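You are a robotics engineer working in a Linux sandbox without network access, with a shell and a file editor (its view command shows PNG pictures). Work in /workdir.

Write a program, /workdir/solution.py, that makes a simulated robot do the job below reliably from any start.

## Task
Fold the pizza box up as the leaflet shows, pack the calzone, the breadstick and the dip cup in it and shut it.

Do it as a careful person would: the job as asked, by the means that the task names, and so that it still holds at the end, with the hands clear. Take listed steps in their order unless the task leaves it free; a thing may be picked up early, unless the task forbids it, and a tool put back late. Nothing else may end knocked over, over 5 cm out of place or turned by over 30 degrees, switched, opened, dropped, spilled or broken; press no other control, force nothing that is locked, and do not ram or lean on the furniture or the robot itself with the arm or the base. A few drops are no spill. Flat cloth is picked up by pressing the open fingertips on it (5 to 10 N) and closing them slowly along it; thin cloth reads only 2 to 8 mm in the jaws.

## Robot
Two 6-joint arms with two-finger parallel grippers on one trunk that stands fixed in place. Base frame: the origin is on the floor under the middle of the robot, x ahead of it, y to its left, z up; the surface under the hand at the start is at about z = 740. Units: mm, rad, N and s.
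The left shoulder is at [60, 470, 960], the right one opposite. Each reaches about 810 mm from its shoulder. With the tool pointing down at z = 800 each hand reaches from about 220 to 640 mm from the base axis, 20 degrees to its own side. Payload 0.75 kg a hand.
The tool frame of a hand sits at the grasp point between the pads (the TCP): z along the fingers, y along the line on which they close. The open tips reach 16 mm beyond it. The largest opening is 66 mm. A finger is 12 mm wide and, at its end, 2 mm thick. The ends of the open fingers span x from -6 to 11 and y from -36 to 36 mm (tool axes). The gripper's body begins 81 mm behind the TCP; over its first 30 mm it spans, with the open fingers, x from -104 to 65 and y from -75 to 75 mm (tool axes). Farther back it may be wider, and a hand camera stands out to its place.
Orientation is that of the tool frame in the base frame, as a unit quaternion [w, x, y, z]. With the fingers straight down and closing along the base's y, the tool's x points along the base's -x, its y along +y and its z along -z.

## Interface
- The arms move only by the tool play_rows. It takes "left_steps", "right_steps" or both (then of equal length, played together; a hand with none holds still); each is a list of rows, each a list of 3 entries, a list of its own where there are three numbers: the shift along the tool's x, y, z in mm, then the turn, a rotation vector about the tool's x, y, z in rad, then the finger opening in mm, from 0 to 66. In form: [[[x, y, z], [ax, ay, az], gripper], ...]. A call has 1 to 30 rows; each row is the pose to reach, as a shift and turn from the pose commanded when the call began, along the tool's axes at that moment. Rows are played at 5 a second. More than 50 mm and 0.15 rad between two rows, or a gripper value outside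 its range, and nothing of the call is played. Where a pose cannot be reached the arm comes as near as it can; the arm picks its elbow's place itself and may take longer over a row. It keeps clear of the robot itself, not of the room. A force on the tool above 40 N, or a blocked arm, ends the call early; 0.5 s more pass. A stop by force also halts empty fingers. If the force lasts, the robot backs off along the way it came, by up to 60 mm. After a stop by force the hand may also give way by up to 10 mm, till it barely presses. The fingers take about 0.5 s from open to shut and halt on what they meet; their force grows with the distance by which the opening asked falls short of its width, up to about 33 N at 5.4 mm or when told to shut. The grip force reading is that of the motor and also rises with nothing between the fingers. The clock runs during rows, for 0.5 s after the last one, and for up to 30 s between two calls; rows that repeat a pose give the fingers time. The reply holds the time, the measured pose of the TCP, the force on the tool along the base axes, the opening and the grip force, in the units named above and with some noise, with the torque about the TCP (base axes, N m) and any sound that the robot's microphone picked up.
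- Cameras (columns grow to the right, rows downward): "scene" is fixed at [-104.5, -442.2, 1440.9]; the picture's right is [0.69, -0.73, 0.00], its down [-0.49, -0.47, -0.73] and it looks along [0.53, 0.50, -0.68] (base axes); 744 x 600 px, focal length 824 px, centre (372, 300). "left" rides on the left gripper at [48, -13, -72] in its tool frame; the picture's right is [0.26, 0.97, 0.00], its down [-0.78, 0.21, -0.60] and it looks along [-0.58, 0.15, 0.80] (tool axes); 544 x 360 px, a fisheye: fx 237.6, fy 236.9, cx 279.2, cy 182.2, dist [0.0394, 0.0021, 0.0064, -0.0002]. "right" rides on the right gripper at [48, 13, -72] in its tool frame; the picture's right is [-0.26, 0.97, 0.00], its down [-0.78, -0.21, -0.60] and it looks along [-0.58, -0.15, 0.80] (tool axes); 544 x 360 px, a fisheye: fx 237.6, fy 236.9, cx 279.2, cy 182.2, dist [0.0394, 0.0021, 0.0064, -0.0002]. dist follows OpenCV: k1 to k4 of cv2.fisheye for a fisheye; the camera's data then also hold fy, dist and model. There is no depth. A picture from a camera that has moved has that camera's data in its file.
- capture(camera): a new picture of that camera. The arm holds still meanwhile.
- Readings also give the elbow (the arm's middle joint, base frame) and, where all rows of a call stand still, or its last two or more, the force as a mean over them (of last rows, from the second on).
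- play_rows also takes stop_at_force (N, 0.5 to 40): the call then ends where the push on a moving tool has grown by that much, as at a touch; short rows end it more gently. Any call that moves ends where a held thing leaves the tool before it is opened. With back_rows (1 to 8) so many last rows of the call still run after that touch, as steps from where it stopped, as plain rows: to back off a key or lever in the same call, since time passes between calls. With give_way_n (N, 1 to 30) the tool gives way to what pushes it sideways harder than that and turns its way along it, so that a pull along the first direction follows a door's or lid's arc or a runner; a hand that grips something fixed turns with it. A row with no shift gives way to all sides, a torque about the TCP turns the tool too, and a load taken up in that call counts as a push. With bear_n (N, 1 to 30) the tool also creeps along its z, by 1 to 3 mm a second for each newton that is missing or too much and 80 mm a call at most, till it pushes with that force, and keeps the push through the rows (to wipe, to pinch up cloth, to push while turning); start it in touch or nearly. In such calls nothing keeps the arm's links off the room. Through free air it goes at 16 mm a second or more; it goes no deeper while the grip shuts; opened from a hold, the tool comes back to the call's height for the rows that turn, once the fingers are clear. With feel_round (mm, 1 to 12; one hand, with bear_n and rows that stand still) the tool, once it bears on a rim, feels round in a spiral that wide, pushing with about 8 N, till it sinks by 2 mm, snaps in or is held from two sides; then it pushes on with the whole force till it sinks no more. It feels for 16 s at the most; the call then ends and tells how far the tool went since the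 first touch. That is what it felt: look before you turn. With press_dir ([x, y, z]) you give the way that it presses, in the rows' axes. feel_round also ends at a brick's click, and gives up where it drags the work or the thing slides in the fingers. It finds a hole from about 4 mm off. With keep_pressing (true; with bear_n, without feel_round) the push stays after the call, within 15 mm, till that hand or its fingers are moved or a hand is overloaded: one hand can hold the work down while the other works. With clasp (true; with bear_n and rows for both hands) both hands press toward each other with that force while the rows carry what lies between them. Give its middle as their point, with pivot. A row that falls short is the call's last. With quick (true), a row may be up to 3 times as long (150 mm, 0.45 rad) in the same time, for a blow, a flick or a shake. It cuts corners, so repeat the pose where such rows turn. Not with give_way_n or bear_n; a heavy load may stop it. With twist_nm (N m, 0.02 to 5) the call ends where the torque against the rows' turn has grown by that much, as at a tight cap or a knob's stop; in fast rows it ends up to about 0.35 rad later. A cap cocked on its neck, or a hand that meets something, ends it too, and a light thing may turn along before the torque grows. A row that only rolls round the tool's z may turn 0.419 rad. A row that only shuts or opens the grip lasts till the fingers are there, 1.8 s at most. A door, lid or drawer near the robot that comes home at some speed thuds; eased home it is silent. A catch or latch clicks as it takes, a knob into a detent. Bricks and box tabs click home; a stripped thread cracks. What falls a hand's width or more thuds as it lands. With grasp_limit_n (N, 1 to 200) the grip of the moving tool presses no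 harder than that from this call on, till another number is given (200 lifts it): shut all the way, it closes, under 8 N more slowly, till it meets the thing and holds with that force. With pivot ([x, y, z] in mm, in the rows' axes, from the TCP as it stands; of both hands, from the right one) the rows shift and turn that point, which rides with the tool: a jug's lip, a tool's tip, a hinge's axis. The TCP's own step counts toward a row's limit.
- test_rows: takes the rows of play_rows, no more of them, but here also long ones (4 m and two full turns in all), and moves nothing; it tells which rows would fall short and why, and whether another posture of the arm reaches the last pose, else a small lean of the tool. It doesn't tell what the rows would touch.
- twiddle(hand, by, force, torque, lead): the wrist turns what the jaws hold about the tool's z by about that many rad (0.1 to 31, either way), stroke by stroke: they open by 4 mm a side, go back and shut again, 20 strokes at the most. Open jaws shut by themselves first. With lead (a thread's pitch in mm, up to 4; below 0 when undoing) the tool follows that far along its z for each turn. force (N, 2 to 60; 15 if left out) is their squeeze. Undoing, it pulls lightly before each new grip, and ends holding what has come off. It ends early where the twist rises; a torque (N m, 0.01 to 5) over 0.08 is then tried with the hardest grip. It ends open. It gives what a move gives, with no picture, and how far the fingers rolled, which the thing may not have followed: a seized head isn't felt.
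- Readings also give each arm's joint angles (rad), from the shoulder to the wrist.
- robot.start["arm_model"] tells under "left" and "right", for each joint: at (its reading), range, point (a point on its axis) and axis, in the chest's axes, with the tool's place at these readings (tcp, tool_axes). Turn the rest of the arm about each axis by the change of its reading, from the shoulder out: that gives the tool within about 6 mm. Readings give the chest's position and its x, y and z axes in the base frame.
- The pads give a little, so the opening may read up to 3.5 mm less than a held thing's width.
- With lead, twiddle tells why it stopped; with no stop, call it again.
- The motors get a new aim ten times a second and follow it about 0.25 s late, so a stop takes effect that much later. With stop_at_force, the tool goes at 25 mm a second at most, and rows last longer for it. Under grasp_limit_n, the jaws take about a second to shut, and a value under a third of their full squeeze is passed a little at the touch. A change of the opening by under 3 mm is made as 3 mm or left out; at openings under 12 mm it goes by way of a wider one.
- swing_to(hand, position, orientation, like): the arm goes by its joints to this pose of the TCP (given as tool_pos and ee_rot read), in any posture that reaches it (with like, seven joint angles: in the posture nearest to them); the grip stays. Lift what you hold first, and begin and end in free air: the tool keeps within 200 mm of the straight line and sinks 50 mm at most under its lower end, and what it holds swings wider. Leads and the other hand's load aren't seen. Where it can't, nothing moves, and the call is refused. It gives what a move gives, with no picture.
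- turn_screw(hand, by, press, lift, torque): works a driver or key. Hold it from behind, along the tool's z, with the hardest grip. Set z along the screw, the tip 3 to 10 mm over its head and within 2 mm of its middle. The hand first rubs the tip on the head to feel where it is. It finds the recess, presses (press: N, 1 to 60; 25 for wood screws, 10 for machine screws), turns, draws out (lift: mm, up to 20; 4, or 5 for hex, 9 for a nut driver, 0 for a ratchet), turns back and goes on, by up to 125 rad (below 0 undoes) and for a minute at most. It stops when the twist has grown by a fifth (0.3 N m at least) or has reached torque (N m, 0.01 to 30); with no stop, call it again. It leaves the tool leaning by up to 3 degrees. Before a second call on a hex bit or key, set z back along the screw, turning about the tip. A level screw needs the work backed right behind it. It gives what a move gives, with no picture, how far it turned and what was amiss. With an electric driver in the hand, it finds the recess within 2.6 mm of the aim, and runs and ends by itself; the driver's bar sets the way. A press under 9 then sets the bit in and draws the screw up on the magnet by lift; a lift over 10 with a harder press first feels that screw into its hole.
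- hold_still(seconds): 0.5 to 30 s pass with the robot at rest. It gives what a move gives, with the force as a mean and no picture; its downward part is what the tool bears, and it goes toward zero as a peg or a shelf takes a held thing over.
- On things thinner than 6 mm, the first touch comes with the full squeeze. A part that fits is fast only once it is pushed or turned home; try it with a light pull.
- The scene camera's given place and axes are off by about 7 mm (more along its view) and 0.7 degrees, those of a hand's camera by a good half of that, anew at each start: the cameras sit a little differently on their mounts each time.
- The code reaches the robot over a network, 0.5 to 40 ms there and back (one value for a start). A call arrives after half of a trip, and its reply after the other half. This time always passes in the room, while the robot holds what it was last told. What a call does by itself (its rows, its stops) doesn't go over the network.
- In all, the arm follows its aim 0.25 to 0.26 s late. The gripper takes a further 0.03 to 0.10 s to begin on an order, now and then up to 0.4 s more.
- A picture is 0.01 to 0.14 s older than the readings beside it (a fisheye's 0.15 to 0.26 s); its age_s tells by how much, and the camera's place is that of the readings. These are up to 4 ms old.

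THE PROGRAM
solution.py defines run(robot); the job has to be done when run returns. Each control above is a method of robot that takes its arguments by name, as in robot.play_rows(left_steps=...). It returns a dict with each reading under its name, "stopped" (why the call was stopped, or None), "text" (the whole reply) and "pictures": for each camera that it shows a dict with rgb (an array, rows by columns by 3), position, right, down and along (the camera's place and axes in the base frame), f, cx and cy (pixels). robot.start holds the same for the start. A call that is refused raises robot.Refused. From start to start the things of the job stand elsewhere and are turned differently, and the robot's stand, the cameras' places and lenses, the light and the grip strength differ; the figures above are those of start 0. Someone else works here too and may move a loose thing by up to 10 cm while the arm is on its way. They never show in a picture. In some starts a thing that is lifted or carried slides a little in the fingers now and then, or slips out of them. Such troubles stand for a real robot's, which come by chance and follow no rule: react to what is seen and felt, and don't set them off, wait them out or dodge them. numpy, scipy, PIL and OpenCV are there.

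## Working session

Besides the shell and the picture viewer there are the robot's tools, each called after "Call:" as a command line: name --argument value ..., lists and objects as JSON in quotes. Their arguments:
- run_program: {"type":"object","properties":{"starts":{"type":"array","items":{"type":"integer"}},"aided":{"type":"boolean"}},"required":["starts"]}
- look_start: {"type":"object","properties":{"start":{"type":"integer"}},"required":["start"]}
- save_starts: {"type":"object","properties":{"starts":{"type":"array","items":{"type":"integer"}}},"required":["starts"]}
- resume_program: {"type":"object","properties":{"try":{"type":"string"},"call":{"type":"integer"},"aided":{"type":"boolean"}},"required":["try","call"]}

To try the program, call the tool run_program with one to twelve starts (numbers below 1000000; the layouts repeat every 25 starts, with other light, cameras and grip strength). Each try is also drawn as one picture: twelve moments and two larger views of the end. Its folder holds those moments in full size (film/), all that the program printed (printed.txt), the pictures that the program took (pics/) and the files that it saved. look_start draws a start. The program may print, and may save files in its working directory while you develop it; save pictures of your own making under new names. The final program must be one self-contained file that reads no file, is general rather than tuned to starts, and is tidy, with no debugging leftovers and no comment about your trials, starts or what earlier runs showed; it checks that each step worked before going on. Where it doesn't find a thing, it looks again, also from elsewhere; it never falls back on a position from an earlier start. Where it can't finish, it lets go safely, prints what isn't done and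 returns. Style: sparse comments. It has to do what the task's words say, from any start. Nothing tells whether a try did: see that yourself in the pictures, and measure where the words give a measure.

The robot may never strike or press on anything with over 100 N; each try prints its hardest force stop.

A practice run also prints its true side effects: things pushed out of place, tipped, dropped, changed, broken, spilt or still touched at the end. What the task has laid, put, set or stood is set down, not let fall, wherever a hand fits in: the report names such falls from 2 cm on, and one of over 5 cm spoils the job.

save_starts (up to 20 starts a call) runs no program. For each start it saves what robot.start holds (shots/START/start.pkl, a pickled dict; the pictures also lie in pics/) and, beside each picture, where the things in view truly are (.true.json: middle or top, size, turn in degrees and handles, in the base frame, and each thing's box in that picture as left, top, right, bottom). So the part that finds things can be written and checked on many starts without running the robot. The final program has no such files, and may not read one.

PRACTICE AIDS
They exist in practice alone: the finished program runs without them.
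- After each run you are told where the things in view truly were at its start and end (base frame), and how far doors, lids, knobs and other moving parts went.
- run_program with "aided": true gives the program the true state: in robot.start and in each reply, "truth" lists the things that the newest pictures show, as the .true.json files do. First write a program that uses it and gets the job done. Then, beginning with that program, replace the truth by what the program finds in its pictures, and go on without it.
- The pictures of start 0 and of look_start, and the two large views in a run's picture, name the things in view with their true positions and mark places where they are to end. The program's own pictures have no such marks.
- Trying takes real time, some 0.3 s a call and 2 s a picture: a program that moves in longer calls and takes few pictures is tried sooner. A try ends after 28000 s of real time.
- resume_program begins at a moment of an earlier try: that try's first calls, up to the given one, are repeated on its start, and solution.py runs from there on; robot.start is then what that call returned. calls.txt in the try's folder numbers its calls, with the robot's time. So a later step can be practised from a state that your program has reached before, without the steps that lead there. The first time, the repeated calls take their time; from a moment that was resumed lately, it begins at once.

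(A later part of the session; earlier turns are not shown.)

```bash
cd /workdir && cat src/eyes.py && cat ev.py
```

```text
READING_ERRORS = np.tile([0.025, 0.02, 0.02, 0.05, 0.05, 0.05, 5, 5, 5, 0.008, 0.008, 0.008], 2)
SURVEY = [(0, 0, 350, 0), (90, -110, 250, 60), (90, 110, 300, 130), (-110, 120, 230, 180),
          (-120, -20, 330, 240), (-60, -130, 240, 300), (20, 30, 200, 200)]
BOARD = 10
FOOD = {"dip cup": ((54, 54), (-26, 46)), "calzone": ((86, 48), (-30, -27)), "breadstick": ((103, 28), (40, 0))}


class Item(namedtuple("Item", "foot heading size misfit")):
    def balls(self):
        """Spheres that cover the thing, as rows of centre and radius."""
        along = turn(Z * rad(self.heading))[:, 0] * (self.size[0] - self.size[1])
        return np.array([(*(self.foot + s * along + Z * 10), self.size[1] / 2) for s in np.linspace(-0.5, 0.5, 5)])


class Eyes(Rig):
    """Keeps track of the box and of the table around it, through the hand cameras."""

    def __init__(self, robot):
        super().__init__(robot)
        self.bare = np.full(GROUND.shape[:2], 0.6)
        self.edge, self.things = 0, np.empty((0, 3))
        self.fixed, self.card_yellow, self.seen = {}, 60, None

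    def snap(self, arm):
        return View(self.robot.capture(camera=arm.name)["pictures"][arm.name], arm, self.other(arm))

    def view(self, arm, points, eye, roll=None):
        """A picture of the points from near the given place, past the fingers."""
        target, home = points.mean(0), np.array([380, 0.5 * arm.chain.shoulder[1], max(eye[2], 980)]) - eye
        other = self.other(arm)
        centres, radii = other.balls(other.aim, other.step.width)
        ways = []
        for pull in (0, 50, 100, 170, 250):
            at = eye + home * pull / max(np.linalg.norm(home), 250)
            rays, to_arm = points - at, centres - at
            rays /= np.linalg.norm(rays, axis=1)[:, None]
            unhidden = np.all(np.sum(to_arm ** 2, 1) - (rays @ to_arm.T) ** 2 > radii ** 2, 1)
            for spin in range(0, 360, 20):
                for aside in (0, -22, 22):
                    R = axes(target - at, Y) @ turn(Z * rad(spin)) @ turn(X * rad(aside)) @ turn(Y * rad(11))
                    x, y, z = (rays @ R).T
                    seen = np.mean(unhidden & (np.abs(deg(np.arctan2(-x, z)) - 11) < 18) & (np.abs(y) < 0.8))
                    twist = gap(pose(R=R), arm.step.T)[1] / 12 if roll is None else abs((spin - roll + 180) % 360 - 180) / 60
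                    ways.append((pull / 250 + abs(aside) / 200 + twist - seen, Step(pose(at - R @ arm.eye, R), 66)))
        step = self.choose(arm, ways, lambda step: [step], beside=None if np.any(other.step.push) else NOTHING)
        if step is None:
            raise Stuck(f"the {arm.name} arm finds no place to look from")
        self.travel(arm, step)
        return self.snap(arm)

    def map_table(self, view):
        """Note where the table is bare, and from that its front edge and the things on it."""
        pale = (view.clear > 0) & (view.bright > 90) & (view.yellow < 25) & (view.red < 25)
        if pale.sum() < 500:
            return
        tint = np.median(view.yellow[pale]) + np.interp(view.bright, [80, 170], [20, 13])
        table = (view.yellow < tint) & (view.red < tint + 6) & (view.bright > 48)
        shown = view.open * (1 - cv2.dilate(view.silhouette(self.box), np.ones((11, 11), np.uint8)))
        pixels = view.project(GROUND)
        steep = np.linalg.norm(GROUND - view.camera[:3, 3], axis=2) < 2.1 * (view.camera[2, 3] - TABLE)
        self.bare += 0.4 * steep * (sample(shown, pixels) > 0.99) * (sample(table.astype(np.float32), pixels) - self.bare)
        ahead = np.abs(GROUND[0, :, 1] - 150) < 300
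        self.edge = GROUND[np.argmin(np.cumsum(np.mean(self.bare[:, ahead] - 0.55, 1))), 0, 0] + 4
        taken = cv2.morphologyEx((self.bare < 0.3).astype(np.uint8), cv2.MORPH_OPEN, np.ones((4, 4), np.uint8))
        taken[GROUND[..., 0] < self.edge + 20] = 0
        for contour in cv2.findContours(cv2.morphologyEx(taken, cv2.MORPH_CLOSE, np.ones((5, 5), np.uint8)),
                                        cv2.RETR_EXTERNAL, cv2.CHAIN_APPROX_NONE)[0]:
            cv2.fillPoly(taken, [contour], 1)
        heights = np.minimum(10 * cv2.distanceTransform(taken, cv2.DIST_L2, 3) - 8, 28)[taken > 0]
        self.things = GROUND[taken > 0]
        self.loose = np.column_stack([self.things[:, :2], TABLE + heights, np.full(len(heights), 7)])[::2]

    def find_blank(self, view, guess, shift, yaw):
        box = guess.varied(search([view], guess, spread(shift, yaw), rounds=12, crowd=150))
        fit = view.fit(box, spread(25, 8, 25, 6), radii=(24, 18, 12, 8, 5, 3, 3))
        return fit if fit.hits > 40 and fit.share > 0.8 else None

    def adjust(self, sights):
        """Solve for the blank's place and the errors of both arms' readings; returns the worst misfit."""
        def misfits(x):
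            place, rows = pose([x[0], x[1], TABLE], turn(Z * x[2])), []
            for view, fit in sights:
                errors = x[3:].reshape(2, 12)[int(view.arm is self.right)]
                D = inv(place) @ view.placed(errors[:6], errors[6:]) @ inv(view.camera) @ fit.box.place
                noise = np.linalg.cholesky(0.3 * fit.covariance[:6, :6] + np.diag([0.6, 0.6, 0.6, 0.12, 0.12, 0.12]) ** 2)
                rows.append(np.linalg.solve(noise, np.r_[D[:3, 3], deg(turn_of(D[:3, :3]))]))
            return np.array(rows)

        first = sights[-1][1].box
        x = least_squares(lambda x: np.r_[misfits(x).ravel(), x[3:] / READING_ERRORS],
                          np.r_[first.place[:2, 3], rad(first.yaw), 0 * READING_ERRORS], x_scale=np.r_[9, 9, 0.03, READING_ERRORS]).x
        self.box = Box(pose([x[0], x[1], TABLE], turn(Z * x[2])))
        for arm, errors in zip((self.left, self.right), x[3:].reshape(2, 12)):
            arm.correct(errors[:6], errors[6:])
        return np.linalg.norm(misfits(x), axis=1).max()

    def survey(self, arm, sights):
        """Add one hand's pictures of the flat blank to the sights; tells whether they are enough and agree."""
        self.park(self.other(arm))
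        before, misfit = len(sights), 0
        for spin in (0, 100):
            for dx, dy, height, roll in SURVEY:
                points = apply(self.box.place, RIM[::6])
                points = points[points[:, 0] > 280]
                points = points[np.argsort(np.linalg.norm(points - arm.chain.shoulder, axis=1))[:70]]
                out = (points.mean(0) - arm.chain.shoulder) * [1, 1, 0]
                above = arm.chain.shoulder * [1, 1, 0] + out * min(1, 450 / np.linalg.norm(out))
                above[0] = max(above[0], 350)
                view = self.view(arm, points, above + [dx, dy, TABLE + height], roll + spin)
                fit = self.find_blank(view, self.box, 25, 6) or self.find_blank(view, self.box, 90, 30)
                if fit:
                    sights.append((view, fit))
                    misfit = self.adjust(sights)
                if len(sights) - before == len(SURVEY) or misfit > 7:
                    return misfit <= 7
        return len(sights) - before >= 4

    def calibrate(self):
        """Find the flat blank, and learn from many views of it where the hands truly are."""
        self.box = Box(pose([400, 100, TABLE]))
        for _ in range(5):
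            sights = []
            if self.survey(self.left, sights) and self.survey(self.right, sights):
                for view, _ in sights:
                    view.camera = view.placed(view.arm.offset, view.arm.mount)
                    self.map_table(view)
                self.card_yellow = np.median([view.level for view, _ in sights if view.arm is self.right])
                return
        raise Stuck("the flat box is not found")

    def track(self, views, creases={}, shift=4, yaw=1.5):
        """Fit the box to pictures; creases tells by how much those just worked on may be off."""
        creases = {name: 2.5 for name, angle in self.box.angles.items() if abs(angle) > 5} | creases
        sigma = spread(shift, yaw, creases={name: off for name, off in creases.items() if name not in self.fixed})
        x = search(views, self.box, sigma, self.seen, crowd=110 + 2 * shift) if sigma.max() > 5 else None
        fits = [view.fit(self.box, sigma, x) for view in views]
        if sigma[6:].max() > 10:
            fits = [view.fit(self.box, sigma, x) for view, x in zip(views, rescan(views, self.box, sigma, fits))]
        return merged(self.box, fits, sigma)

    def glance(self, arm):
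        """Check the box's place from where the hand is."""
        fit = self.track([self.snap(arm)])
        if fit.share < 0.7 and fit.shown > 15 or fit.stray > 0.18:
            self.inspect(arm)
        elif fit.hits > 25:
            self.box = Box(fit.box.on_table().place, self.box.angles)

    def inspect(self, arm, creases={}, aside=0):
        """Look at the box, at the named creases from two sides, and from elsewhere if that leaves doubt."""
        names = [name for name in creases if creases[name] > 10]
        points = np.vstack([apply(self.box.frame(name), PANELS[name].rim[::2]) for name in names or ["base"]])
        points = np.vstack([points, apply(self.box.place, PANELS["base"].rim[::8])])
        _, y, z = apply(inv(self.box.place), points).mean(0) * [0, 0.8, 1] + [0, aside, 270 - aside / 2.5]
        views, fits, count = [], [], 2 if names else 1
        for eye, enough in (((-110, y, z), 0.88), ((90, y - 20, z + 10), 0.85), ((-90, y + 70, z + 90), 0.8),
                            ((80, y - 90, z + 110), 0.75), ((-40, y - 40, z + 140), 0.7)):
            views.append(self.view(arm, points, apply(self.box.place, eye)))
            if len(views) < count:
                continue
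            for shift in (8, 60 if len(views) == count else 120):
                fit = self.track(views[-count:], creases, shift, 1 + shift / 3)
                if fit.hits > 35 * count and fit.stray < 0.18:
                    fits.append((fit, views[-1]))
                fit, source = max(fits, key=lambda found: found[0].share, default=(None, None))
                if fit and fit.share > enough:
                    self.seen = self.box = fit.box.on_table()
                    self.map_table(source)
                    return
        raise Stuck("the box is not recognised")

    def footing(self, view, pixels):
        """The height of what a thing with this outline lies on: the box's floor, the board or the table."""
        if np.abs(apply(inv(self.box.place), view.on_plane(pixels.mean(0), TABLE + 15))[:2]).max() < 85:
            return TABLE + CARD
        inside = cv2.fillConvexPoly(np.ones(view.red.shape, np.uint8), pixels.astype(np.int32), 0)
        ring = (np.abs(cv2.distanceTransform(inside, cv2.DIST_L2, 3) - 7) < 3) & (view.open > 0)
        return TABLE + BOARD * (np.mean(view.red[ring] > 0.35 * self.card_yellow) > 0.4)

    def find_food(self, view, foot=None, tolerance=0.18):
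        """The calzone, the breadstick and the cup, as far as the picture shows them whole."""
        found = {}
        lid = (view.red > 0.4 * self.card_yellow + 3.5 * np.maximum(view.yellow - 4, 0)) & (view.bright > 110)
        crust = (view.yellow > 1.17 * self.card_yellow) & (view.yellow + view.red > 2.05 * self.card_yellow)
        for mask, height in ((lid, 25), (crust, 9)):
            mask = cv2.morphologyEx(mask.astype(np.uint8), cv2.MORPH_CLOSE, np.ones((3, 3), np.uint8))
            mask = cv2.morphologyEx(mask, cv2.MORPH_OPEN, np.ones((5, 5), np.uint8))
            for contour in cv2.findContours(mask, cv2.RETR_EXTERNAL, cv2.CHAIN_APPROX_NONE)[0]:
                pixels = cv2.convexHull(contour)[:, 0].astype(float)
                if len(pixels) < 6 or sample(view.open, pixels[None]).min() < 0.5:
                    continue
                level = foot or self.footing(view, pixels)
                outline = view.on_plane(pixels, level + height)[:, :2].astype(np.float32)
                m = cv2.moments(outline)
                heading = 0.5 * np.arctan2(2 * m["mu11"], m["mu20"] - m["mu02"])
                R = turn(Z * heading)[:2, :2]
                low, high = (outline @ R).min(0), (outline @ R).max(0)
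                middle = cv2.minEnclosingCircle(outline)[0] if height == 25 else R @ (low + high) / 2
                if np.linalg.norm(middle - view.camera[:2, 3]) > 300 or middle[0] < self.edge or middle[1] < -420:
                    continue
                for name, (size, _) in FOOD.items():
                    misfit = np.abs(((high - low) / size - 1) * [1, 0.6]).max()
                    if (name == "dip cup") == (height == 25) and misfit < (found[name].misfit if name in found else tolerance):
                        found[name] = Item(np.r_[middle, level], deg(heading), np.array(size), misfit)
        return found
"""Replay logged inspections: python3 ev.py <run glob> -> caches cases; then evaluates track()."""
import sys,glob,pickle,os
from vt import *
exec(open("/workdir/src/eyes.py").read())
from multiprocessing import Pool
def cases(run):
    vs=views(run); seen=None; out=[]
    for i,v in enumerate(vs):
        for call,creases,shift,yaw in v.log['tracks'][:1]:
            if v.log['where'].startswith('inspect'):
                if any(s>10 for s in creases.values()): out.append((vs[i-1:i+1],creases,shift,yaw,seen))
                seen=v.true
    return out
def work(run):
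    R=[]
    for vs,creases,shift,yaw,seen in cases(run):
        v=vs[-1]; e=Eyes.__new__(Eyes); e.box=v.box; e.seen=seen; e.fixed=v.log['fixed']
        t=time.time(); f=e.track(vs,creases,shift,yaw)
        for n,s in creases.items():
            if s>10: R.append((run,v.log['call'],n,v.box.angles[n],f.box.angles[n],v.true.angles[n],f.share,time.time()-t))
    return R
if __name__=='__main__':
    cv2.setNumThreads(1)
    runs=[os.path.basename(d) for g in sys.argv[1:] for d in sorted(glob.glob('runs/'+g))]
    R=sum(Pool(2).map(work,runs,1),[])
    err=np.array([r[4]-r[5] for r in R])
    print(len(R),'rms',np.sqrt(np.mean(np.clip(err,-10,10)**2)).round(2),'>6:',(abs(err)>6).sum(),'>10:',(abs(err)>10).sum(),'t',np.mean([r[7] for r in R]).round(2))
    for r in R:
        if abs(r[4]-r[5])>10: print(r[0],r[1],r[2],'prior %.0f got %.0f true %.0f share %.2f'%r[3:7])
```

```bash
cd /workdir && cat src/ops.py | head -330
```

```text
FRONT_SPOTS = [(0, (0, -70)), (0.1, (0, -115)), (0.2, (0, -170)), (0.3, (55, -175)), (0.3, (-55, -175))]
FLOOR_SPOTS = [(0, (0, -25)), (0.2, (0, -10))]
WALL_SPOTS = [(0, (0, -114)), (0.3, (0, -108))]
BACK_SPOTS = [(0, (0, 20)), (0.3, (0, 40)), (0.6, (0, 60))]
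WING_SPOTS = [(0, (0, 35)), (0.2, (0, 5)), (0.4, (0, -25))]
DRAG_SPOTS = {"left": [(0, "lid", (0, 200)), (0.2, "lid", (0, 245)), (0.3, "base", (0, 45)), (0.4, "base", (40, 45))],
              "right": [(0, "base", (0, -40)), (0.1, "front", (0, -115)), (0.2, "inner", (0, -175)),
                        (0.3, "inner", (-55, -175)), (0.4, "near front ear", (-112, -118))],
              "alone": [(0, "base", (0, 45)), (0.2, "base", (0, 20)), (0.4, "lid", (0, 170))]}
DOUBLE_WALL, FRONT_EARS = ["front", "top", "inner"], ["near front ear", "far front ear"]
FRONT_WAYS = [(lean / 60 - across / 100, (across, lean, side)) for across in (0, -15, -30) for lean in (0, 8, 16, 22, 28) for side in (1, -1)]


def crease_torque(name, angle):
    if not name.endswith("side"):
        return PANELS[name].length * 1.1
    splaying_ears = 250 * np.clip((angle - 130) / 12, 0, 1)
    return PANELS[name].length * (1.1 + 0.016 * max(angle, 0)) + splaying_ears


def springback(angle):
    """Where a crease comes to rest after it was bent so far."""
    return 0.55 * angle - 6


def leans(headings, tilts):
    return [(tilt, heading, leaning(heading, tilt, roll))
            for tilt in tilts for heading in headings for roll in ((0, 90, 180, 270) if tilt else (0,))]


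class Pinch:
    """Poses in which one finger stands just inside a crease while the other bears on the panel's edge."""

    def __init__(self, box, name, across, lean, side):
        panel = PANELS[name]
        self.span, self.depth, self.side = panel.span, 8, side
        self.wide = min(66, self.span + self.depth + 9)
        self.out = box.place[:3, :3] @ panel.out
        self.foot = apply(box.place, panel.point(across, -self.depth, 1.5 + 6 * abs(np.sin(rad(lean)))))
        self.upright = turn(self.out * rad(lean)) @ axes(-Z, -side * self.out)

    def step(self, tilt, width, press=0, z=0, order=None, share=0, shove=0):
        R = turn(cross(self.out, Z) * rad(tilt)) @ self.upright
        step = finger(self.foot + Z * z, R, width, self.side, -Z * press - self.out * shove, order)
        step.point = step.point - Y * self.side * width * share
        return step

    def heights(self, arm):
        """Of the inner and the outer fingertip."""
        return apply(arm.at, TIP + np.outer([1, -1], Y * self.side * arm.width / 2))[:, 2]


class Hands(Eyes):
    """The pieces of handwork. Each plans a way, looks from above its start, and then acts."""

    def plan(self, arm, ways, steps_of, what, touch=(), beside=None):
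        way = self.choose(arm, ways, steps_of, touch, beside)
        if way is None:
            raise NoWay(f"the {arm.name} arm finds no way to {what}", lambda: self.choose(arm, ways, steps_of, touch, beside) is not None)
        return way

    def plan_held(self, arm, ways, steps_of, what, touch, spots, later=()):
        """Plan a piece of work, and have the other hand hold the box down clear of it."""
        other = self.other(arm)
        self.let_go(arm)
        way = self.choose(arm, ways, steps_of, touch) if np.any(other.step.push) else None
        if way is None:
            way = self.plan(arm, ways, steps_of, what, touch, NOTHING)
            self.hold(other, spots, self.swept(arm, steps_of(way)), later)
        return way

    def approach(self, arm, steps_of, way):
        """Go to a way's first step; returns its steps for the box as it is seen from there."""
        thought = self.box.place
        self.travel(arm, steps_of(way)[0])
        self.glance(arm)
        shift, angle = gap(thought, self.box.place)
        if shift > 15 or angle > 0.1:
            raise Again("the box has moved")
        steps = steps_of(way)
        if gap(arm.step.T, steps[0].T)[0] > 30:
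            self.travel(arm, steps[0])
        return steps

    def swept(self, arm, steps):
        balls = [arm.balls(arm.chain.solve(step.T), step.width) for step in steps]
        return [np.concatenate(part) for part in zip(*balls)]

    def expect(self, angles):
        self.box = self.box.bent(angles)

    def let_go(self, arm):
        if np.any(arm.step.push):
            self.go(arm, arm.step.moved(), arm.step.moved(Z * 45 - 45 * arm.step.T[:3, 2]))

    def take_card(self, arm, force):
        self.grip(arm, 0, grasp_limit_n=force)
        if not 0.8 < arm.width < 6:
            raise Again("the fingers missed the card")

    def lean_axes(self, tilt, lean, side):
        """Jaws along the box, the wrist tilted toward its front and leaning toward its near side."""
        return self.box.place[:3, :3] @ turn(X * rad(tilt)) @ turn(-Y * rad(lean)) @ axes(-Z, side * Y)

    def press_ways(self, arm, spots):
        toward = -90 * arm.chain.sign + self.box.yaw
        return [(cost + abs(heading - toward) / 150 + abs(tilt - 44) / 60, (spot, R))
                for cost, spot in spots for tilt, heading, R in leans(toward + np.arange(-45, 46, 15), (20, 32, 44, 50))]

    def hold(self, arm, spots, beside, later=(), touch=(), force=20):
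        def steps(way):
            step = corner(apply(self.box.place, [*way[0], 2]), way[1], 6)
            return [step.moved(Z * 40 - 55 * way[1][:, 2]), step] + [Step(step.T, 6, box=box) for box in later]

        self.let_go(arm)
        way = self.plan(arm, self.press_ways(arm, spots), steps, "hold the box", touch, beside)
        above, step, *_ = self.approach(arm, steps, way)
        self.go(arm, above, step.moved(Z * (22 if touch else 10)))
        self.go(arm, step, step.moved(push=-Z * force), pace=5)

    def drag(self, goal, arms, press=11):
        """Slide the box toward a place with the fingertips; it takes both hands to turn it."""
        def steps(way):
            first, last = (corner(apply(place, [*way[0], 2]), way[1], 6) for place in (self.box.place, goal))
            first.box, last.box = self.box, Box(goal, self.box.angles)
            return [first.moved(Z * 70), first, last, last.moved(Z * 70)]

        ways, beside = {}, NOTHING
        for arm in (self.right, self.left):
            self.let_go(arm)
        for arm in arms:
            spots = [(cost, spot) for cost, name, spot in DRAG_SPOTS[arm.name if len(arms) == 2 else "alone"]
                     if apply(self.box.frame(name), [*spot, 0])[2] < TABLE + 3 and apply(self.box.place, [*spot, 0])[0] > self.edge + 15]
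            ways[arm] = self.plan(arm, self.press_ways(arm, spots), steps, "slide the box", beside=beside)
            beside = self.swept(arm, steps(ways[arm])[1:2])
        if len(arms) == 2:
            self.travel(arms[0], steps(ways[arms[0]])[0])
        else:
            self.park(self.other(arms[0]))
        self.approach(arms[-1], steps, ways[arms[-1]])
        start, down = self.box.place, {arm: steps(ways[arm])[1] for arm in arms}
        self.do({arm: arm.line([down[arm].moved(Z * 8)]) for arm in arms})
        self.do({arm: arm.line([down[arm], down[arm].moved(push=-Z * press)], 4) for arm in arms})
        n = int(max(gap(down[arm].T, steps(ways[arm])[2].T)[0] for arm in arms) / 8) + 2
        paths = {}
        for arm in arms:
            points = [apply(blend(start, goal, s), [*ways[arm][0], 0]) for s in np.linspace(0, 1, n)]
            push = press * (0.55 * unit(points[-1] - points[0] + 1e-6) - Z)
            paths[arm] = [down[arm].moved(p - points[0], push=push) for p in points]
        self.do(paths)
        for _ in range(2):
            lag = {arm: (paths[arm][-1].T - arm.at)[:3, 3] * [1, 1, 0] for arm in arms}
            self.do({arm: [arm.step.moved(lag[arm], push=arm.step.push)] * 2 for arm in arms})
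        self.box = Box(goal, self.box.angles)
        self.do({arm: arm.line([arm.step.moved(), arm.step.moved(Z * 70)]) for arm in arms})

    def level(self, arm, pinch):
        """Set both fingertips down and return the tilt at which both bear."""
        at, wide = pinch.step, pinch.wide
        self.go(arm, at(2, wide, z=70), at(2, wide, z=15), at(2, wide, z=5))
        self.go(arm, at(2, wide), at(2, wide, 12), pace=10)
        pinch.foot[2] = pinch.heights(arm)[0]
        low = -2.5
        if (pinch.foot + pinch.out * wide)[0] > self.edge + 12:
            self.go(arm, at(-7, wide, 12, z=3, share=1), angle=0.04)
            low = np.clip(deg((pinch.heights(arm)[1] - pinch.foot[2]) / wide) + 0.2, -3.7, -1.2)
        self.go(arm, at(low, wide, 14, share=0.4), angle=0.03)
        return low

    def pinch(self, arm, name, middle, top):
        """Bend a flat panel to the given angle with one hand, in stages: grip it, tilt the hand, let go."""
        def steps(way):
            pinch = Pinch(self.box, name, *way)
            at, wide = pinch.step, pinch.wide
            return [at(0, wide, z=70), at(-7, wide, z=3), at(26, wide), at(52, wide - 17), at(48, 10)]

        self.let_go(arm)
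        ways = [(abs(shift) / 150 + abs(lean) / 25, (middle + shift, lean, side))
                for shift in (0, 25, -25, 50 * (middle == 0)) for lean in (0, -7, 7, -14, 14) for side in (1, -1)]
        way = self.plan(arm, ways, steps, f"lift the {name}", [name], NOTHING)
        self.make_room(arm, steps(way))
        self.approach(arm, steps, way)
        pinch = Pinch(self.box, name, *way)
        try:
            low = self.level(arm, pinch)
            for _ in range(5):
                if self.bite(arm, pinch, name, low, top) >= top:
                    break
        finally:
            free = Step(arm.at, min(66, arm.width + 5))
            self.play({arm: [free]})
            self.go(arm, free.moved(Z * 9), pinch.step(0, pinch.wide, z=12), pinch.step(0, pinch.wide, z=75))

    def bite(self, arm, pinch, name, low, top):
        """One stage of the pinch; returns about how far the panel was bent."""
        def at(tilt, width, share=0):
            press = np.interp(tilt, [25, 50], [18, 13]) if rest > 6 else 25 + 4 * pinch.out[0]
            return pinch.step(tilt, width, press, order=0, share=share, shove=5)

        rest = self.box.angles[name]
        raised, flat = rest > 22, low if rest < 20 else 0
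        expected = pinch.depth + pinch.span * np.cos(rad(rest)) - 1
        self.do({arm: [at(flat, expected, 0.3)] * 6}, grasp_limit_n=7)
        edge = arm.width
        if raised:
            self.do({arm: [at(flat, edge, 0.15)] * 3}, grasp_limit_n=14)
        elif edge < expected - 15:
            raise Again("the finger slid over the edge")
        by_faces = arm.width < max(edge - 7, 24)
        tilt = top - 67 if by_faces else 50 if rest > 6 else 24
        width, peak = arm.width, top if by_faces else rest + tilt + 5
        self.expect({name: springback(peak)})
        path = [at(flat, width, 0.15), at(6, width - 1), at(tilt, max(width - tilt / 8, 8))]
        self.do({arm: path[:1] + arm.line(path, angle=0.12)}, grasp_limit_n=14)
        if not by_faces and arm.width < width - 14:
            raise Again("the finger slid off the edge")
        self.go(arm, pinch.step(0 if by_faces else tilt / 2, arm.width, 8, order=0, shove=3), angle=0.12)
        if peak < top:
            self.do({arm: [pinch.step(tilt / 2, arm.width + 4, 10)]})
            self.go(arm, pinch.step(flat, pinch.wide, 12, share=0.2), angle=0.12, pace=12)
        return peak

    def make_room(self, arm, steps):
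        other = self.other(arm)
        if self.apart(self.swept(arm, steps), other.balls(other.aim, other.step.width)) < 10:
            self.let_go(other)
            self.park(other)

    def sweep(self, arm, name, top, middle, overlap, spots):
        """Push a standing panel over to the given angle with the shut fingers."""
        first, panel = self.box.angles[name], PANELS[name]
        last = max(first, springback(top)) - 8

        def at(way, angle, load=0):
            across, R = way
            drop = overlap * (1 - np.sin(rad(min(angle, 90))))
            radius = panel.span - np.interp(angle, [100, 140], [overlap, 7])
            return against(self.box.bent({name: angle}), name, across, radius, R, 0, load * crease_torque(name, angle), drop)

        def steps(way):
            start, end = beside(at(way, first), name, 10), beside(at(way, last), name, 10)
            return [start.moved(Z * 65), start, *[at(way, a) for a in np.linspace(first, top, 4)[1:]], end, end.moved(Z * 65)]

        stiff = name.endswith("side")
        ways = [(shift / 200 + tilt / 120, (middle + shift, R)) for shift in ((0, 30, 55) if stiff else (0,))
                for tilt, _, R in leans(self.box.yaw + np.arange(0, 360, 30), (0, 15, 28, 40))]
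        way = self.plan_held(arm, ways, steps, f"fold the {name}", [name], spots)
        above, start, *_, end, away = self.approach(arm, steps, way)
        angles = np.linspace(first, 142 if stiff else top, int((top - first) / 20) + 2)
        path = [start, at(way, first)] + [at(way, a, min(1, 0.4 + (a - first) / 40)) for a in angles]
        self.go(arm, above, start, pace=15)
        self.expect({name: springback(top)} | {ear: -38 for ear in CREASES if PANELS[ear].parent == name})
        self.do({arm: arm.line(path, 10) + path[-1:] * 2})
        load, angle = 1, 0
        for _ in range(10 * stiff):
            reach = apply(inv(self.box.place) @ arm.at, arm.step.point) - panel.hinge
            before, angle = angle, deg(np.arctan2(reach[2], reach @ panel.out)) + 2
            if angle > top or angle > 157 and angle - before < 1.5:
                break
            load += np.clip((30 - np.linalg.norm(arm.force)) / 40, -0.3, 0.3 if angle - before < 5 or not before else 0)
            self.do({arm: [at(way, angle + 3, load)] * 4})
        self.go(arm, *[at(way, a, load=0.3) for a in np.linspace(top, last, 5)[1:-1]], end, away, pace=20)

    def turn_ear(self, arm, name, top=168):
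        """Take an ear by its upper edge and turn it in, well past square."""
        wall = PANELS[name].parent
        first, upright = self.box.angles[name], self.box.angles[wall]

        def at(way, angle, side=min(upright, 80), width=0, lead=0):
            sign, lean = way
            bent = self.box.bent({name: angle, wall: side})
            spot = apply(bent.frame(name), PANELS[name].point(125 * PANELS[wall].out[0], 36, CARD / 2))
            normal = bent.bent({name: angle + lead}).frame(name)[:3, 2]
            away = unit((spot - arm.chain.shoulder) * [1, 1, 0])
            step = finger(spot, axes(away * np.tan(rad(lean)) - Z, sign * normal), width)
            step.box = bent
            return step

        def steps(way):
            start, end = at(way, first, upright, 26), at(way, 86, 88, 16)
            return [start.moved(Z * 45), start, *[at(way, a) for a in np.linspace(first, top, 6)[1:]], end, end.moved(Z * 45)]

        ways = [(lean / 20, (sign, lean)) for sign in (1, -1) for lean in (0, 4, 8, 12)]
        way = self.plan_held(arm, ways, steps, f"turn the {name} in", [name, wall], FRONT_SPOTS)
        above, start, *_, end, away = self.approach(arm, steps, way)
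        self.go(arm, above, start, pace=15)
        self.take_card(arm, 22)
        path = [at(way, a, lead=np.interp(a - first, [0, 30], [0, 8])) for a in np.linspace(first, top, 12)]
        self.expect({name: 86})
        self.go(arm, *path, *[at(way, a, s) for a, s in ((140, 80), (112, 83), (86, 88))], angle=0.14)
        self.do({arm: [end] * 2 + arm.line([end, away])})

    def take_wall(self, arm, name, beside, later=()):
        """Grip a side wall from above."""
        def steps(way):
            across, lean, sign = way
            spot = apply(self.box.frame(name), PANELS[name].point(across, 26, CARD / 2))
            step = finger(spot, self.box.place[:3, :3] @ turn(-X * rad(lean)) @ axes(-Z, sign * X), 24)
            there = [Step(place @ inv(self.box.place) @ step.T, 24, box=Box(place, self.box.angles)) for place in later]
            return [step.moved(Z * 60), step, *there, *[step.moved(Z * 60) for step in there]]

        ways = [(abs(across + 10) / 100 + abs(lean) / 100, (across, lean, sign))
                for across in (-10, 10, -35, 35) for lean in (0, 15, 30, 42, -15, -30) for sign in (1, -1)]
        self.let_go(arm)
        way = self.plan(arm, ways, steps, f"grip the {name}", [name], beside)
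        if beside is NOTHING:
            self.make_room(arm, steps(way))
        self.go(arm, *self.approach(arm, steps, way)[:2], pace=15)
        self.take_card(arm, 25)

    def carry(self, goal, arm, name):
        """Slide the box to a place by one of its standing walls."""
        self.let_go(self.other(arm))
        self.take_wall(arm, name, NOTHING, [goal])
        start, held = self.box.place, arm.step
        self.go(arm, *[Step(blend(start, goal, s) @ inv(start) @ held.T, 0) for s in np.linspace(0, 1, 5)], pace=9, angle=0.05)
        self.box, free = Box(goal, self.box.angles), arm.step.moved(width=24)
        self.do({arm: [free] * 2 + arm.line([free, free.moved(Z * 60)])[1:]})

    def raise_front(self, arm):
        """While the other hand lifts the box a little, get under the front panels and push them upright."""
        other = self.other(arm)

        def under(way, reach):
            across, lean, side = way
            return corner(apply(self.box.place, [across, reach - 198.7, 6]), self.lean_axes(44, lean, side), 0)

        def at(way, angle, clear=0, load=0):
            across, lean, side = way
            bent = self.box.bent({"front": angle, "top": 6 * load, "inner": 6 * load})
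```

```bash
cd /workdir && sed -n 331,606p src/ops.py
```

```text
            step = against(bent, "inner", across, 30, self.lean_axes(45 - angle / 6, lean, side))
            return step.moved(-clear * bent.place[:3, 1], push=bent.frame("inner")[:3, 2] * load * 1.5)

        def steps(way):
            start, end = under(way, -16), at(way, 45, 15)
            return [start.moved(Z * 60), start, at(way, 45), at(way, 89, load=1), end, end.moved(Z * 50)]

        self.let_go(arm)
        way = self.plan(arm, FRONT_WAYS, steps, "raise the front wall", DOUBLE_WALL, NOTHING)
        self.take_wall(other, "near side", self.swept(arm, steps(way)))
        above, start, _, _, end, away = self.approach(arm, steps, way)
        self.go(arm, above, start, pace=15)
        held = other.step
        self.go(other, held.moved(Z * 30), pace=10)
        self.go(arm, under(way, 12), pace=8)
        self.do({other: other.line([held, held.moved(push=-Z * 12)], 8), arm: arm.line([at(way, 20)], 8)})
        self.expect({"front": 38, "top": 10})
        self.go(arm, *[at(way, a, load=2 if a < 40 else 1) for a in np.linspace(30, 89, 5)], pace=12)
        self.go(arm, at(way, 70, load=0.4), at(way, 55), end, away, pace=20)
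        self.do({other: [held] + [held.moved(width=24)] * 2 + other.line([held.moved(Z * 60, 24)])[1:]})

    def crease_top(self, arm):
        """Bend the wall's top crease well past square; only then will the tabs sink into their slots."""
        other, forward = self.other(arm), -self.box.place[:3, 1]

        def at(way, angle, load=0):
            across, lean, side = way
            bent = self.box.bent({"front": 0, "top": angle, "inner": 8 * load})
            return against(bent, "inner", across, 24, self.lean_axes(47, lean, side), 0, 140 * load)

        def steps(way):
            start = at(way, 45).moved(45 * forward + Z * 8)
            return [start.moved(Z * 60), start, at(way, 45), at(way, 80, 1), at(way, 114, 1)]

        self.let_go(arm)
        self.let_go(other)
        way = self.plan(arm, FRONT_WAYS, steps, "crease the wall's top", DOUBLE_WALL, NOTHING)
        self.make_room(arm, steps(way))
        above, start, under, *path = self.approach(arm, steps, way)
        self.go(arm, above, start, under, pace=15)
        self.hold(other, WALL_SPOTS, self.swept(arm, [under, *path]), [path[-1].box], ["front", "top"], 25)
        self.expect({"front": 14, "top": 54})
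        self.go(arm, *[at(way, a, 1) for a in (60, 75, 90, 102, 114)], at(way, 90, 0.5), at(way, 60), under, pace=8)
        self.let_go(other)
        self.go(arm, start, above)

    def roll(self, arm):
        """Roll the inner wall over with one finger while the other backs the front wall, then squeeze it down."""
        front, top, inner = (self.box.angles[name] for name in DOUBLE_WALL)

        def at(way, angles, tilt, width, radius, force=0, clear=0):
            across, lean, side, _ = way
            bent = self.box.bent(dict(zip(DOUBLE_WALL, angles)))
            F = bent.frame("inner")
            spot = apply(F, PANELS["inner"].point(across, radius, -1 - clear))
            step = finger(spot, self.lean_axes(tilt, np.interp(tilt, [12, 40], [lean, 0]), side), width, side, F[:3, 2] * force)
            step.box = bent
            return step

        def backed(way, angles, low, force):
            tip = at(way, angles, 0, 0, 36)
            wall = apply(tip.box.frame("front"), PANELS["front"].point(way[0], low, -2))
            _, y, z = (apply(tip.T, tip.point) - wall) @ self.box.place[:3, :3]
            tilt = min(np.arctan2(z, y), rad(way[3]))
            return at(way, angles, deg(tilt), min(66, z / np.sin(tilt) if z > y else np.hypot(y, z)), 36, force)

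        def steps(way):
            astride = at(way, (89, 92, 88), 0, 12, 40).moved(self.box.place[:3, 1] * 7, 30)
            ending = [at(way, (88, 92, 66), -6, 24, 44), astride, astride.moved(Z * 70)]
            if front > 78:
                return ending[::-1] + ending[1:]
            start = at(way, (front, top, inner), way[3] - 10, 50, 36, clear=18)
            rising = [(wall, low, max(heading - wall - inner, top - 10)) for wall, low, heading in
                      ((35, 34, 105), (45, 34, 130), (60, 38, 136), (75, 40, 140), (86, 42, 150))]
            path = [backed(way, (wall, fold, inner), low, 1.5) for wall, low, fold in rising]
            path += [backed(way, (86, *angles), low, force) for angles, low, force in (((76, 8), 40, 2), ((90, 18), 38, 5), ((90, 30), 35, 4))
                     if sum(angles) > rising[-1][2] + inner or angles[1] == 30]
            return [start.moved(Z * 50), start, *path, at(way, (88, 92, 48), 4, 36, 40), *ending]

        other = self.other(arm)
        ways = [(cost + (55 - steepest) / 20, (*way, steepest)) for cost, way in FRONT_WAYS for steepest in (55, 50, 45)]
        way = self.plan_held(arm, ways, steps, "roll the inner wall over", DOUBLE_WALL + FRONT_EARS, BACK_SPOTS)
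        *path, low, astride, away = self.approach(arm, steps, way)
        if front > 78:
            self.go(arm, *path, pace=10)
            low = at(way, (89, 90, 88), -4, 12, 44)
        else:
            self.expect({"front": 50, "top": 55})
            self.go(arm, *path[:-1], pace=10, grasp_limit_n=200)
            self.do({arm: [path[-1].moved(width=0, push=-Z * 5)] * 4}, grasp_limit_n=9)
            self.go(arm, low.moved(width=0, push=-Z * 4), pace=5)
            self.expect({name: 88 for name in DOUBLE_WALL})
        self.do({arm: [low.moved(width=0)] * 4, other: [other.step.moved(push=-Z * 13)]}, grasp_limit_n=200)
        tilts = ((6, 6), (12, 6), (0, 0), (-6, -10), (0, -10))
        self.go(arm, *[at(way, (89, 90, 88), tilt, 12, 42).moved(width=0, push=Z * pull) for tilt, pull in tilts], angle=0.06)
        self.do({arm: [arm.step.moved(width=arm.width + 5)]})
        self.go(arm, astride, away)
        self.let_go(other)

    def press_front(self, arm, across, force, tilts, later=()):
        """Press on the front wall's top; returns the way back."""
        def steps(R):
            step = corner(apply(self.box.place, [across, -88, 54]), R, 30)
            return [step.moved(Z * 25 - 50 * R[:, 2]), step] + [Step(step.T, 30, box=box) for box in later]

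        ways = [(abs(tilt - tilts[0]) / 60, leaning(self.box.yaw - 90, tilt, roll)) for tilt in tilts for roll in (0, 180)]
        way = self.plan(arm, ways, steps, "press the front wall", DOUBLE_WALL, NOTHING)
        self.make_room(arm, steps(way))
        above, step, *_ = self.approach(arm, steps, way)
        self.go(arm, above, step.moved(Z * 8))
        self.go(arm, step, step.moved(push=-Z * force), pace=5)
        return [step.moved(), step.moved(Z * 6 - 40 * way[:, 2]), above]

    def lift_lid(self, arm):
        """Lift the lid by a wing, close to the back wall so that the wall's crease is the one that gives."""
        def at(way, back, width=0):
            lean, sign = way
            bent = self.box.bent({"back": back, "near wing": 90})
            spot = apply(bent.frame("near wing"), PANELS["near wing"].point(207, 24, CARD / 2))
            step = finger(spot, bent.place[:3, :3] @ turn(X * rad(back - lean)) @ axes(-Z, sign * X), width)
            step.box = bent
            return step

        def steps(way):
            start, end = at(way, self.box.angles["back"], 22), at(way, 22, 22)
            return [start.moved(Z * 55), start, at(way, 55), end, end.moved(-55 * end.T[:3, 2])]

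        ways = [(abs(lean - 25) / 50, (lean, sign)) for lean in (15, 25, 35) for sign in (1, -1)]
        way = self.plan_held(arm, ways, steps, "lift the lid", ["near wing"], FLOOR_SPOTS)
        above, start, _, end, away = self.approach(arm, steps, way)
        self.go(arm, above, start, pace=15)
        self.take_card(arm, 25)
        self.expect({"back": 11})
        self.go(arm, *[at(way, a) for a in (10, 20, 30, 42, 55, 42, 30, 22)], pace=12)
        self.do({arm: [end] * 2 + arm.line([end, away])})

    def raise_back(self, arm):
        """From behind, push the back wall upright and the lid over far enough to break its crease."""
        first, bent = self.box.angles["back"], self.box.angles["lid"]

        def at(way, back, lid=bent, clear=0):
            heading, side = way
            step = against(self.box.bent({"back": back, "lid": lid}), "lid", 0, 152, leaning(self.box.yaw + heading, 46, 90 * side))
            return step.moved(clear * self.box.place[:3, 1])

        def steps(way):
            start, end = at(way, first, clear=35), at(way, 37, 11, 35)
            return [start.moved(Z * 70), start, at(way, first), at(way, 55), at(way, 90), at(way, 90, 32), end, end.moved(Z * 70)]

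        ways = [((heading - 90) / 60, (heading, side)) for heading in (90, 105, 120) for side in (1, -1)]
        way = self.plan_held(arm, ways, steps, "raise the back wall", ["flap", "lid"], FLOOR_SPOTS, [self.box.bent({"back": 90, "lid": 32})])
        above, start, *_, end, away = self.approach(arm, steps, way)
        self.go(arm, above, start, pace=15)
        path = [at(way, a) for a in np.linspace(first, 90, 7)] + [at(way, 90, a) for a in (12, 24, 36)]
        self.expect({"back": 36, "lid": 10})
        self.go(arm, *path, *[at(way, b, l) for b, l in ((78, 28), (66, 22), (54, 16), (42, 11))], pace=15)
        self.go(arm, end, away)

    def put_in(self, arm, name, food):
        """Carry a thing to its place in the box and set it down."""
        (_, width), slot = FOOD[name]
        wide = min(66, width + 18)
        self.packed.pop(name, None)
        self.loose = np.vstack([np.empty((0, 4))] + [item.balls() for other, item in food.items() if other != name])

        def steps(way):
            heading, spin, tilt, cant, roll = way
            R = leaning(heading + food[name].heading, tilt)
            R = turn(cross(R[:, 1], Z) * rad(cant)) @ R @ turn(Z * rad(roll))
            rise = Z * (2.5 + 6 * np.sin(rad(tilt)) + wide / 2 * np.sin(rad(abs(cant))))
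            take = finger(food[name].foot + rise, R, wide)
            put = finger(apply(self.box.place, [*slot, CARD]) + rise, turn(Z * rad(self.box.yaw + spin - heading - food[name].heading)) @ R, width + 8)
            high = [step.moved(Z * (TABLE + 62 - foot)) for step, foot in ((take, food[name].foot[2]), (put, TABLE + CARD))]
            return [take.moved(Z * 25 - 45 * R[:, 2]), take, *high, put, put.moved(Z * 45 - 30 * put.T[:3, 2])]

        round_one = name == "dip cup"
        ways = [(tilt / 80 + abs(cant) / 20 + abs(spin + 90) / 200, (heading, spin, tilt, cant, roll))
                for heading in range(0, 360, 20 if round_one else 180) for spin in ((-90, -105, -120) if round_one else (-90,))
                for tilt in range(0, 46, 6) for cant in ((0,) if round_one else (0, 4, -4, 8, -8)) for roll in (0, 180)]
        way = self.plan(arm, ways, steps, f"pack the {name}", beside=NOTHING)
        self.make_room(arm, steps(way))
        self.travel(arm, steps(way)[0])
        seen = self.find_food(self.snap(arm), food[name].foot[2], 0.4 if round_one else 0.18).get(name)
        if seen is None or np.linalg.norm((seen.foot - food[name].foot)[:2]) > 12:
            raise Again(f"the {name} has moved")
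        across = steps(way)[1].T[:3, 1] * [1, 1, 0]
        food[name] = food[name]._replace(foot=food[name].foot + across * (across @ (seen.foot - food[name].foot)))
        above, take, lifted, over, put, away = steps(way)
        self.go(arm, above, take.moved(Z * 15), pace=20)
        self.go(arm, take.moved(-Z * 7), pace=6)
        take = take.moved(Z * (arm.at[2, 3] + 1 - take.T[2, 3]))
        self.go(arm, take)
        self.go(arm, take.moved(Z * np.clip(take.T[2, 3] - arm.at[2, 3], -2, 2)))
        self.grip(arm, 0, 4, grasp_limit_n=4)
        if not width - 12 < arm.width < width + 6:
            raise Again(f"the {name} is not in the fingers")
        for goals, pace in (([lifted, over], 18), ([put.moved(Z * 12)], 18), ([put], 4)):
            if not self.play({arm: arm.line([goal.moved(width=0) for goal in goals], pace)}) and arm.width > width - 14:
                self.go(arm, goals[-1].moved(width=0), pace=pace)
            if arm.width < width - 14:
                raise Again(f"the {name} slipped out")
        food[name] = food[name]._replace(foot=apply(self.box.place, [*slot, CARD]), heading=self.box.yaw + 90)
        self.packed[name] = Item(np.array([*slot, CARD]), 90, food[name].size, 0).balls()
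        self.grip(arm, put.width)
        self.go(arm, put.moved(Z * 25), away, pace=15, grasp_limit_n=200)

    def shut(self):
        """The left hand brings the lid over and backs the box; the right tucks the flap in and presses the lid home."""
        L, R = self.left, self.right
        back, lid, flap = (self.box.angles[name] for name in ("back", "lid", "flap"))

        def behind(side, back, lid, radius, clear=0, force=0):
            bent = self.box.bent({"back": back, "lid": lid})
            F = bent.frame("lid")
            step = finger(apply(F, PANELS["lid"].point(0, radius, -clear)), self.lean_axes(-42, 0, side), 64, -side, F[:3, 2] * force)
            step.box = bent
            return step

        def backing(side, lid, force=3, shove=0):
            step = behind(side, 90, lid, 47 / np.sin(rad(lid)) + 1.5 / np.tan(rad(lid)), 0, force)
            step.push = step.push - shove * self.box.place[:3, 1]
            return step

        def over(side):
            keys = [(back, lid, 160, 30, 0), (back + 8, lid, 155, 6, 0), (70, lid + 4, 125, 2, 1), (89, lid + 10, 75, 2, 2),
                    (90, 35, 58, 1, 3), (90, 50, 54, 1, 3)]
            return [behind(side, np.clip(b, back, 90), np.clip(l, lid, 60), *rest) for b, l, *rest in keys] + [backing(side, 62)]

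        def tucking(side, lid, flap, clear=0, force=0):
            bent = self.box.bent({"back": 90, "lid": lid, "flap": flap})
            F = bent.frame("flap")
            step = finger(apply(F, PANELS["flap"].point(0, 22, -clear - 1)), self.lean_axes(45, 0, side), 0, push=F[:3, 2] * force)
            step.box = bent
            return step

        def tuck(side):
            return [tucking(side, 61, flap, 45), tucking(side, 61, flap, 4), tucking(side, 63, 85, 0, 2), tucking(side, 63, 114, 0, 3),
                    tucking(side, 69, 114, 0, 3), tucking(side, 75, 114, 0, 3), tucking(side, 80, 112, 0, 3)]

        sides, touch = [(0, 1), (0, -1)], ["lid", "flap", "back", "top", "inner", "front"]
        left = self.plan(L, sides, over, "bring the lid over", touch, NOTHING)
        right = self.plan(R, sides, tuck, "tuck the flap in", touch, self.swept(L, over(left)[-1:]))
        away = self.press_front(R, 0, 12, (40, 30, 48, 20), [over(left)[-1].box])
        start, *path = over(left)
        self.travel(L, start)
        self.go(L, *path, pace=12)
        self.box = path[-1].box
        self.go(R, *away, away[-1].moved(-30 * self.box.place[:3, 1]))
        start, *path = tuck(right)
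        self.travel(R, start)
        for step in path:
            self.do({R: R.line([step], 8), L: L.line([backing(left, step.box.angles["lid"] + 1, 4, 2)], 2)})
        self.go(L, backing(left, 83, 7, 2), pace=5)
        self.go(R, R.step.moved(-25 * self.box.place[:3, 1] + Z * 10))
        self.go(L, backing(left, 87, 7), pace=4)
        self.expect({"back": 89, "lid": 90, "flap": 90})
        self.go(R, R.step.moved(Z * 35))
        self.press_lid()

    def press_lid(self):
        """Press the lid's front down flush with the walls, and take both hands away."""
        def steps(side):
            top = corner(apply(self.box.place, [0, -62, 54]), self.lean_axes(40, 0, side), 0)
            return [top.moved(Z * (25 + 3 * max(0, 178 - self.box.angles["back"] - self.box.angles["lid"]))), top]

        L, R = self.left, self.right
        turned = [(gap(steps(side)[0].T, R.step.T)[1], side) for side in (1, -1)]
        if not np.any(L.step.push):
            self.park(L)
        above, top = steps(self.plan(R, turned, steps, "press the lid", list(PANELS)))
        self.travel(R, above)
        self.go(R, top, top.moved(push=-Z * 2), pace=5)
        self.expect({"back": 89, "lid": 91, "flap": 90})
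        if np.any(L.step.push):
            self.go(L, L.step.moved(), *[L.step.moved(Z * z + 15 * self.box.place[:3, 1]) for z in (15, 70)])
        self.go(R, top, top.moved(Z * 30), top.moved(Z * 90 - 100 * self.box.place[:3, 1]), pace=8)
```

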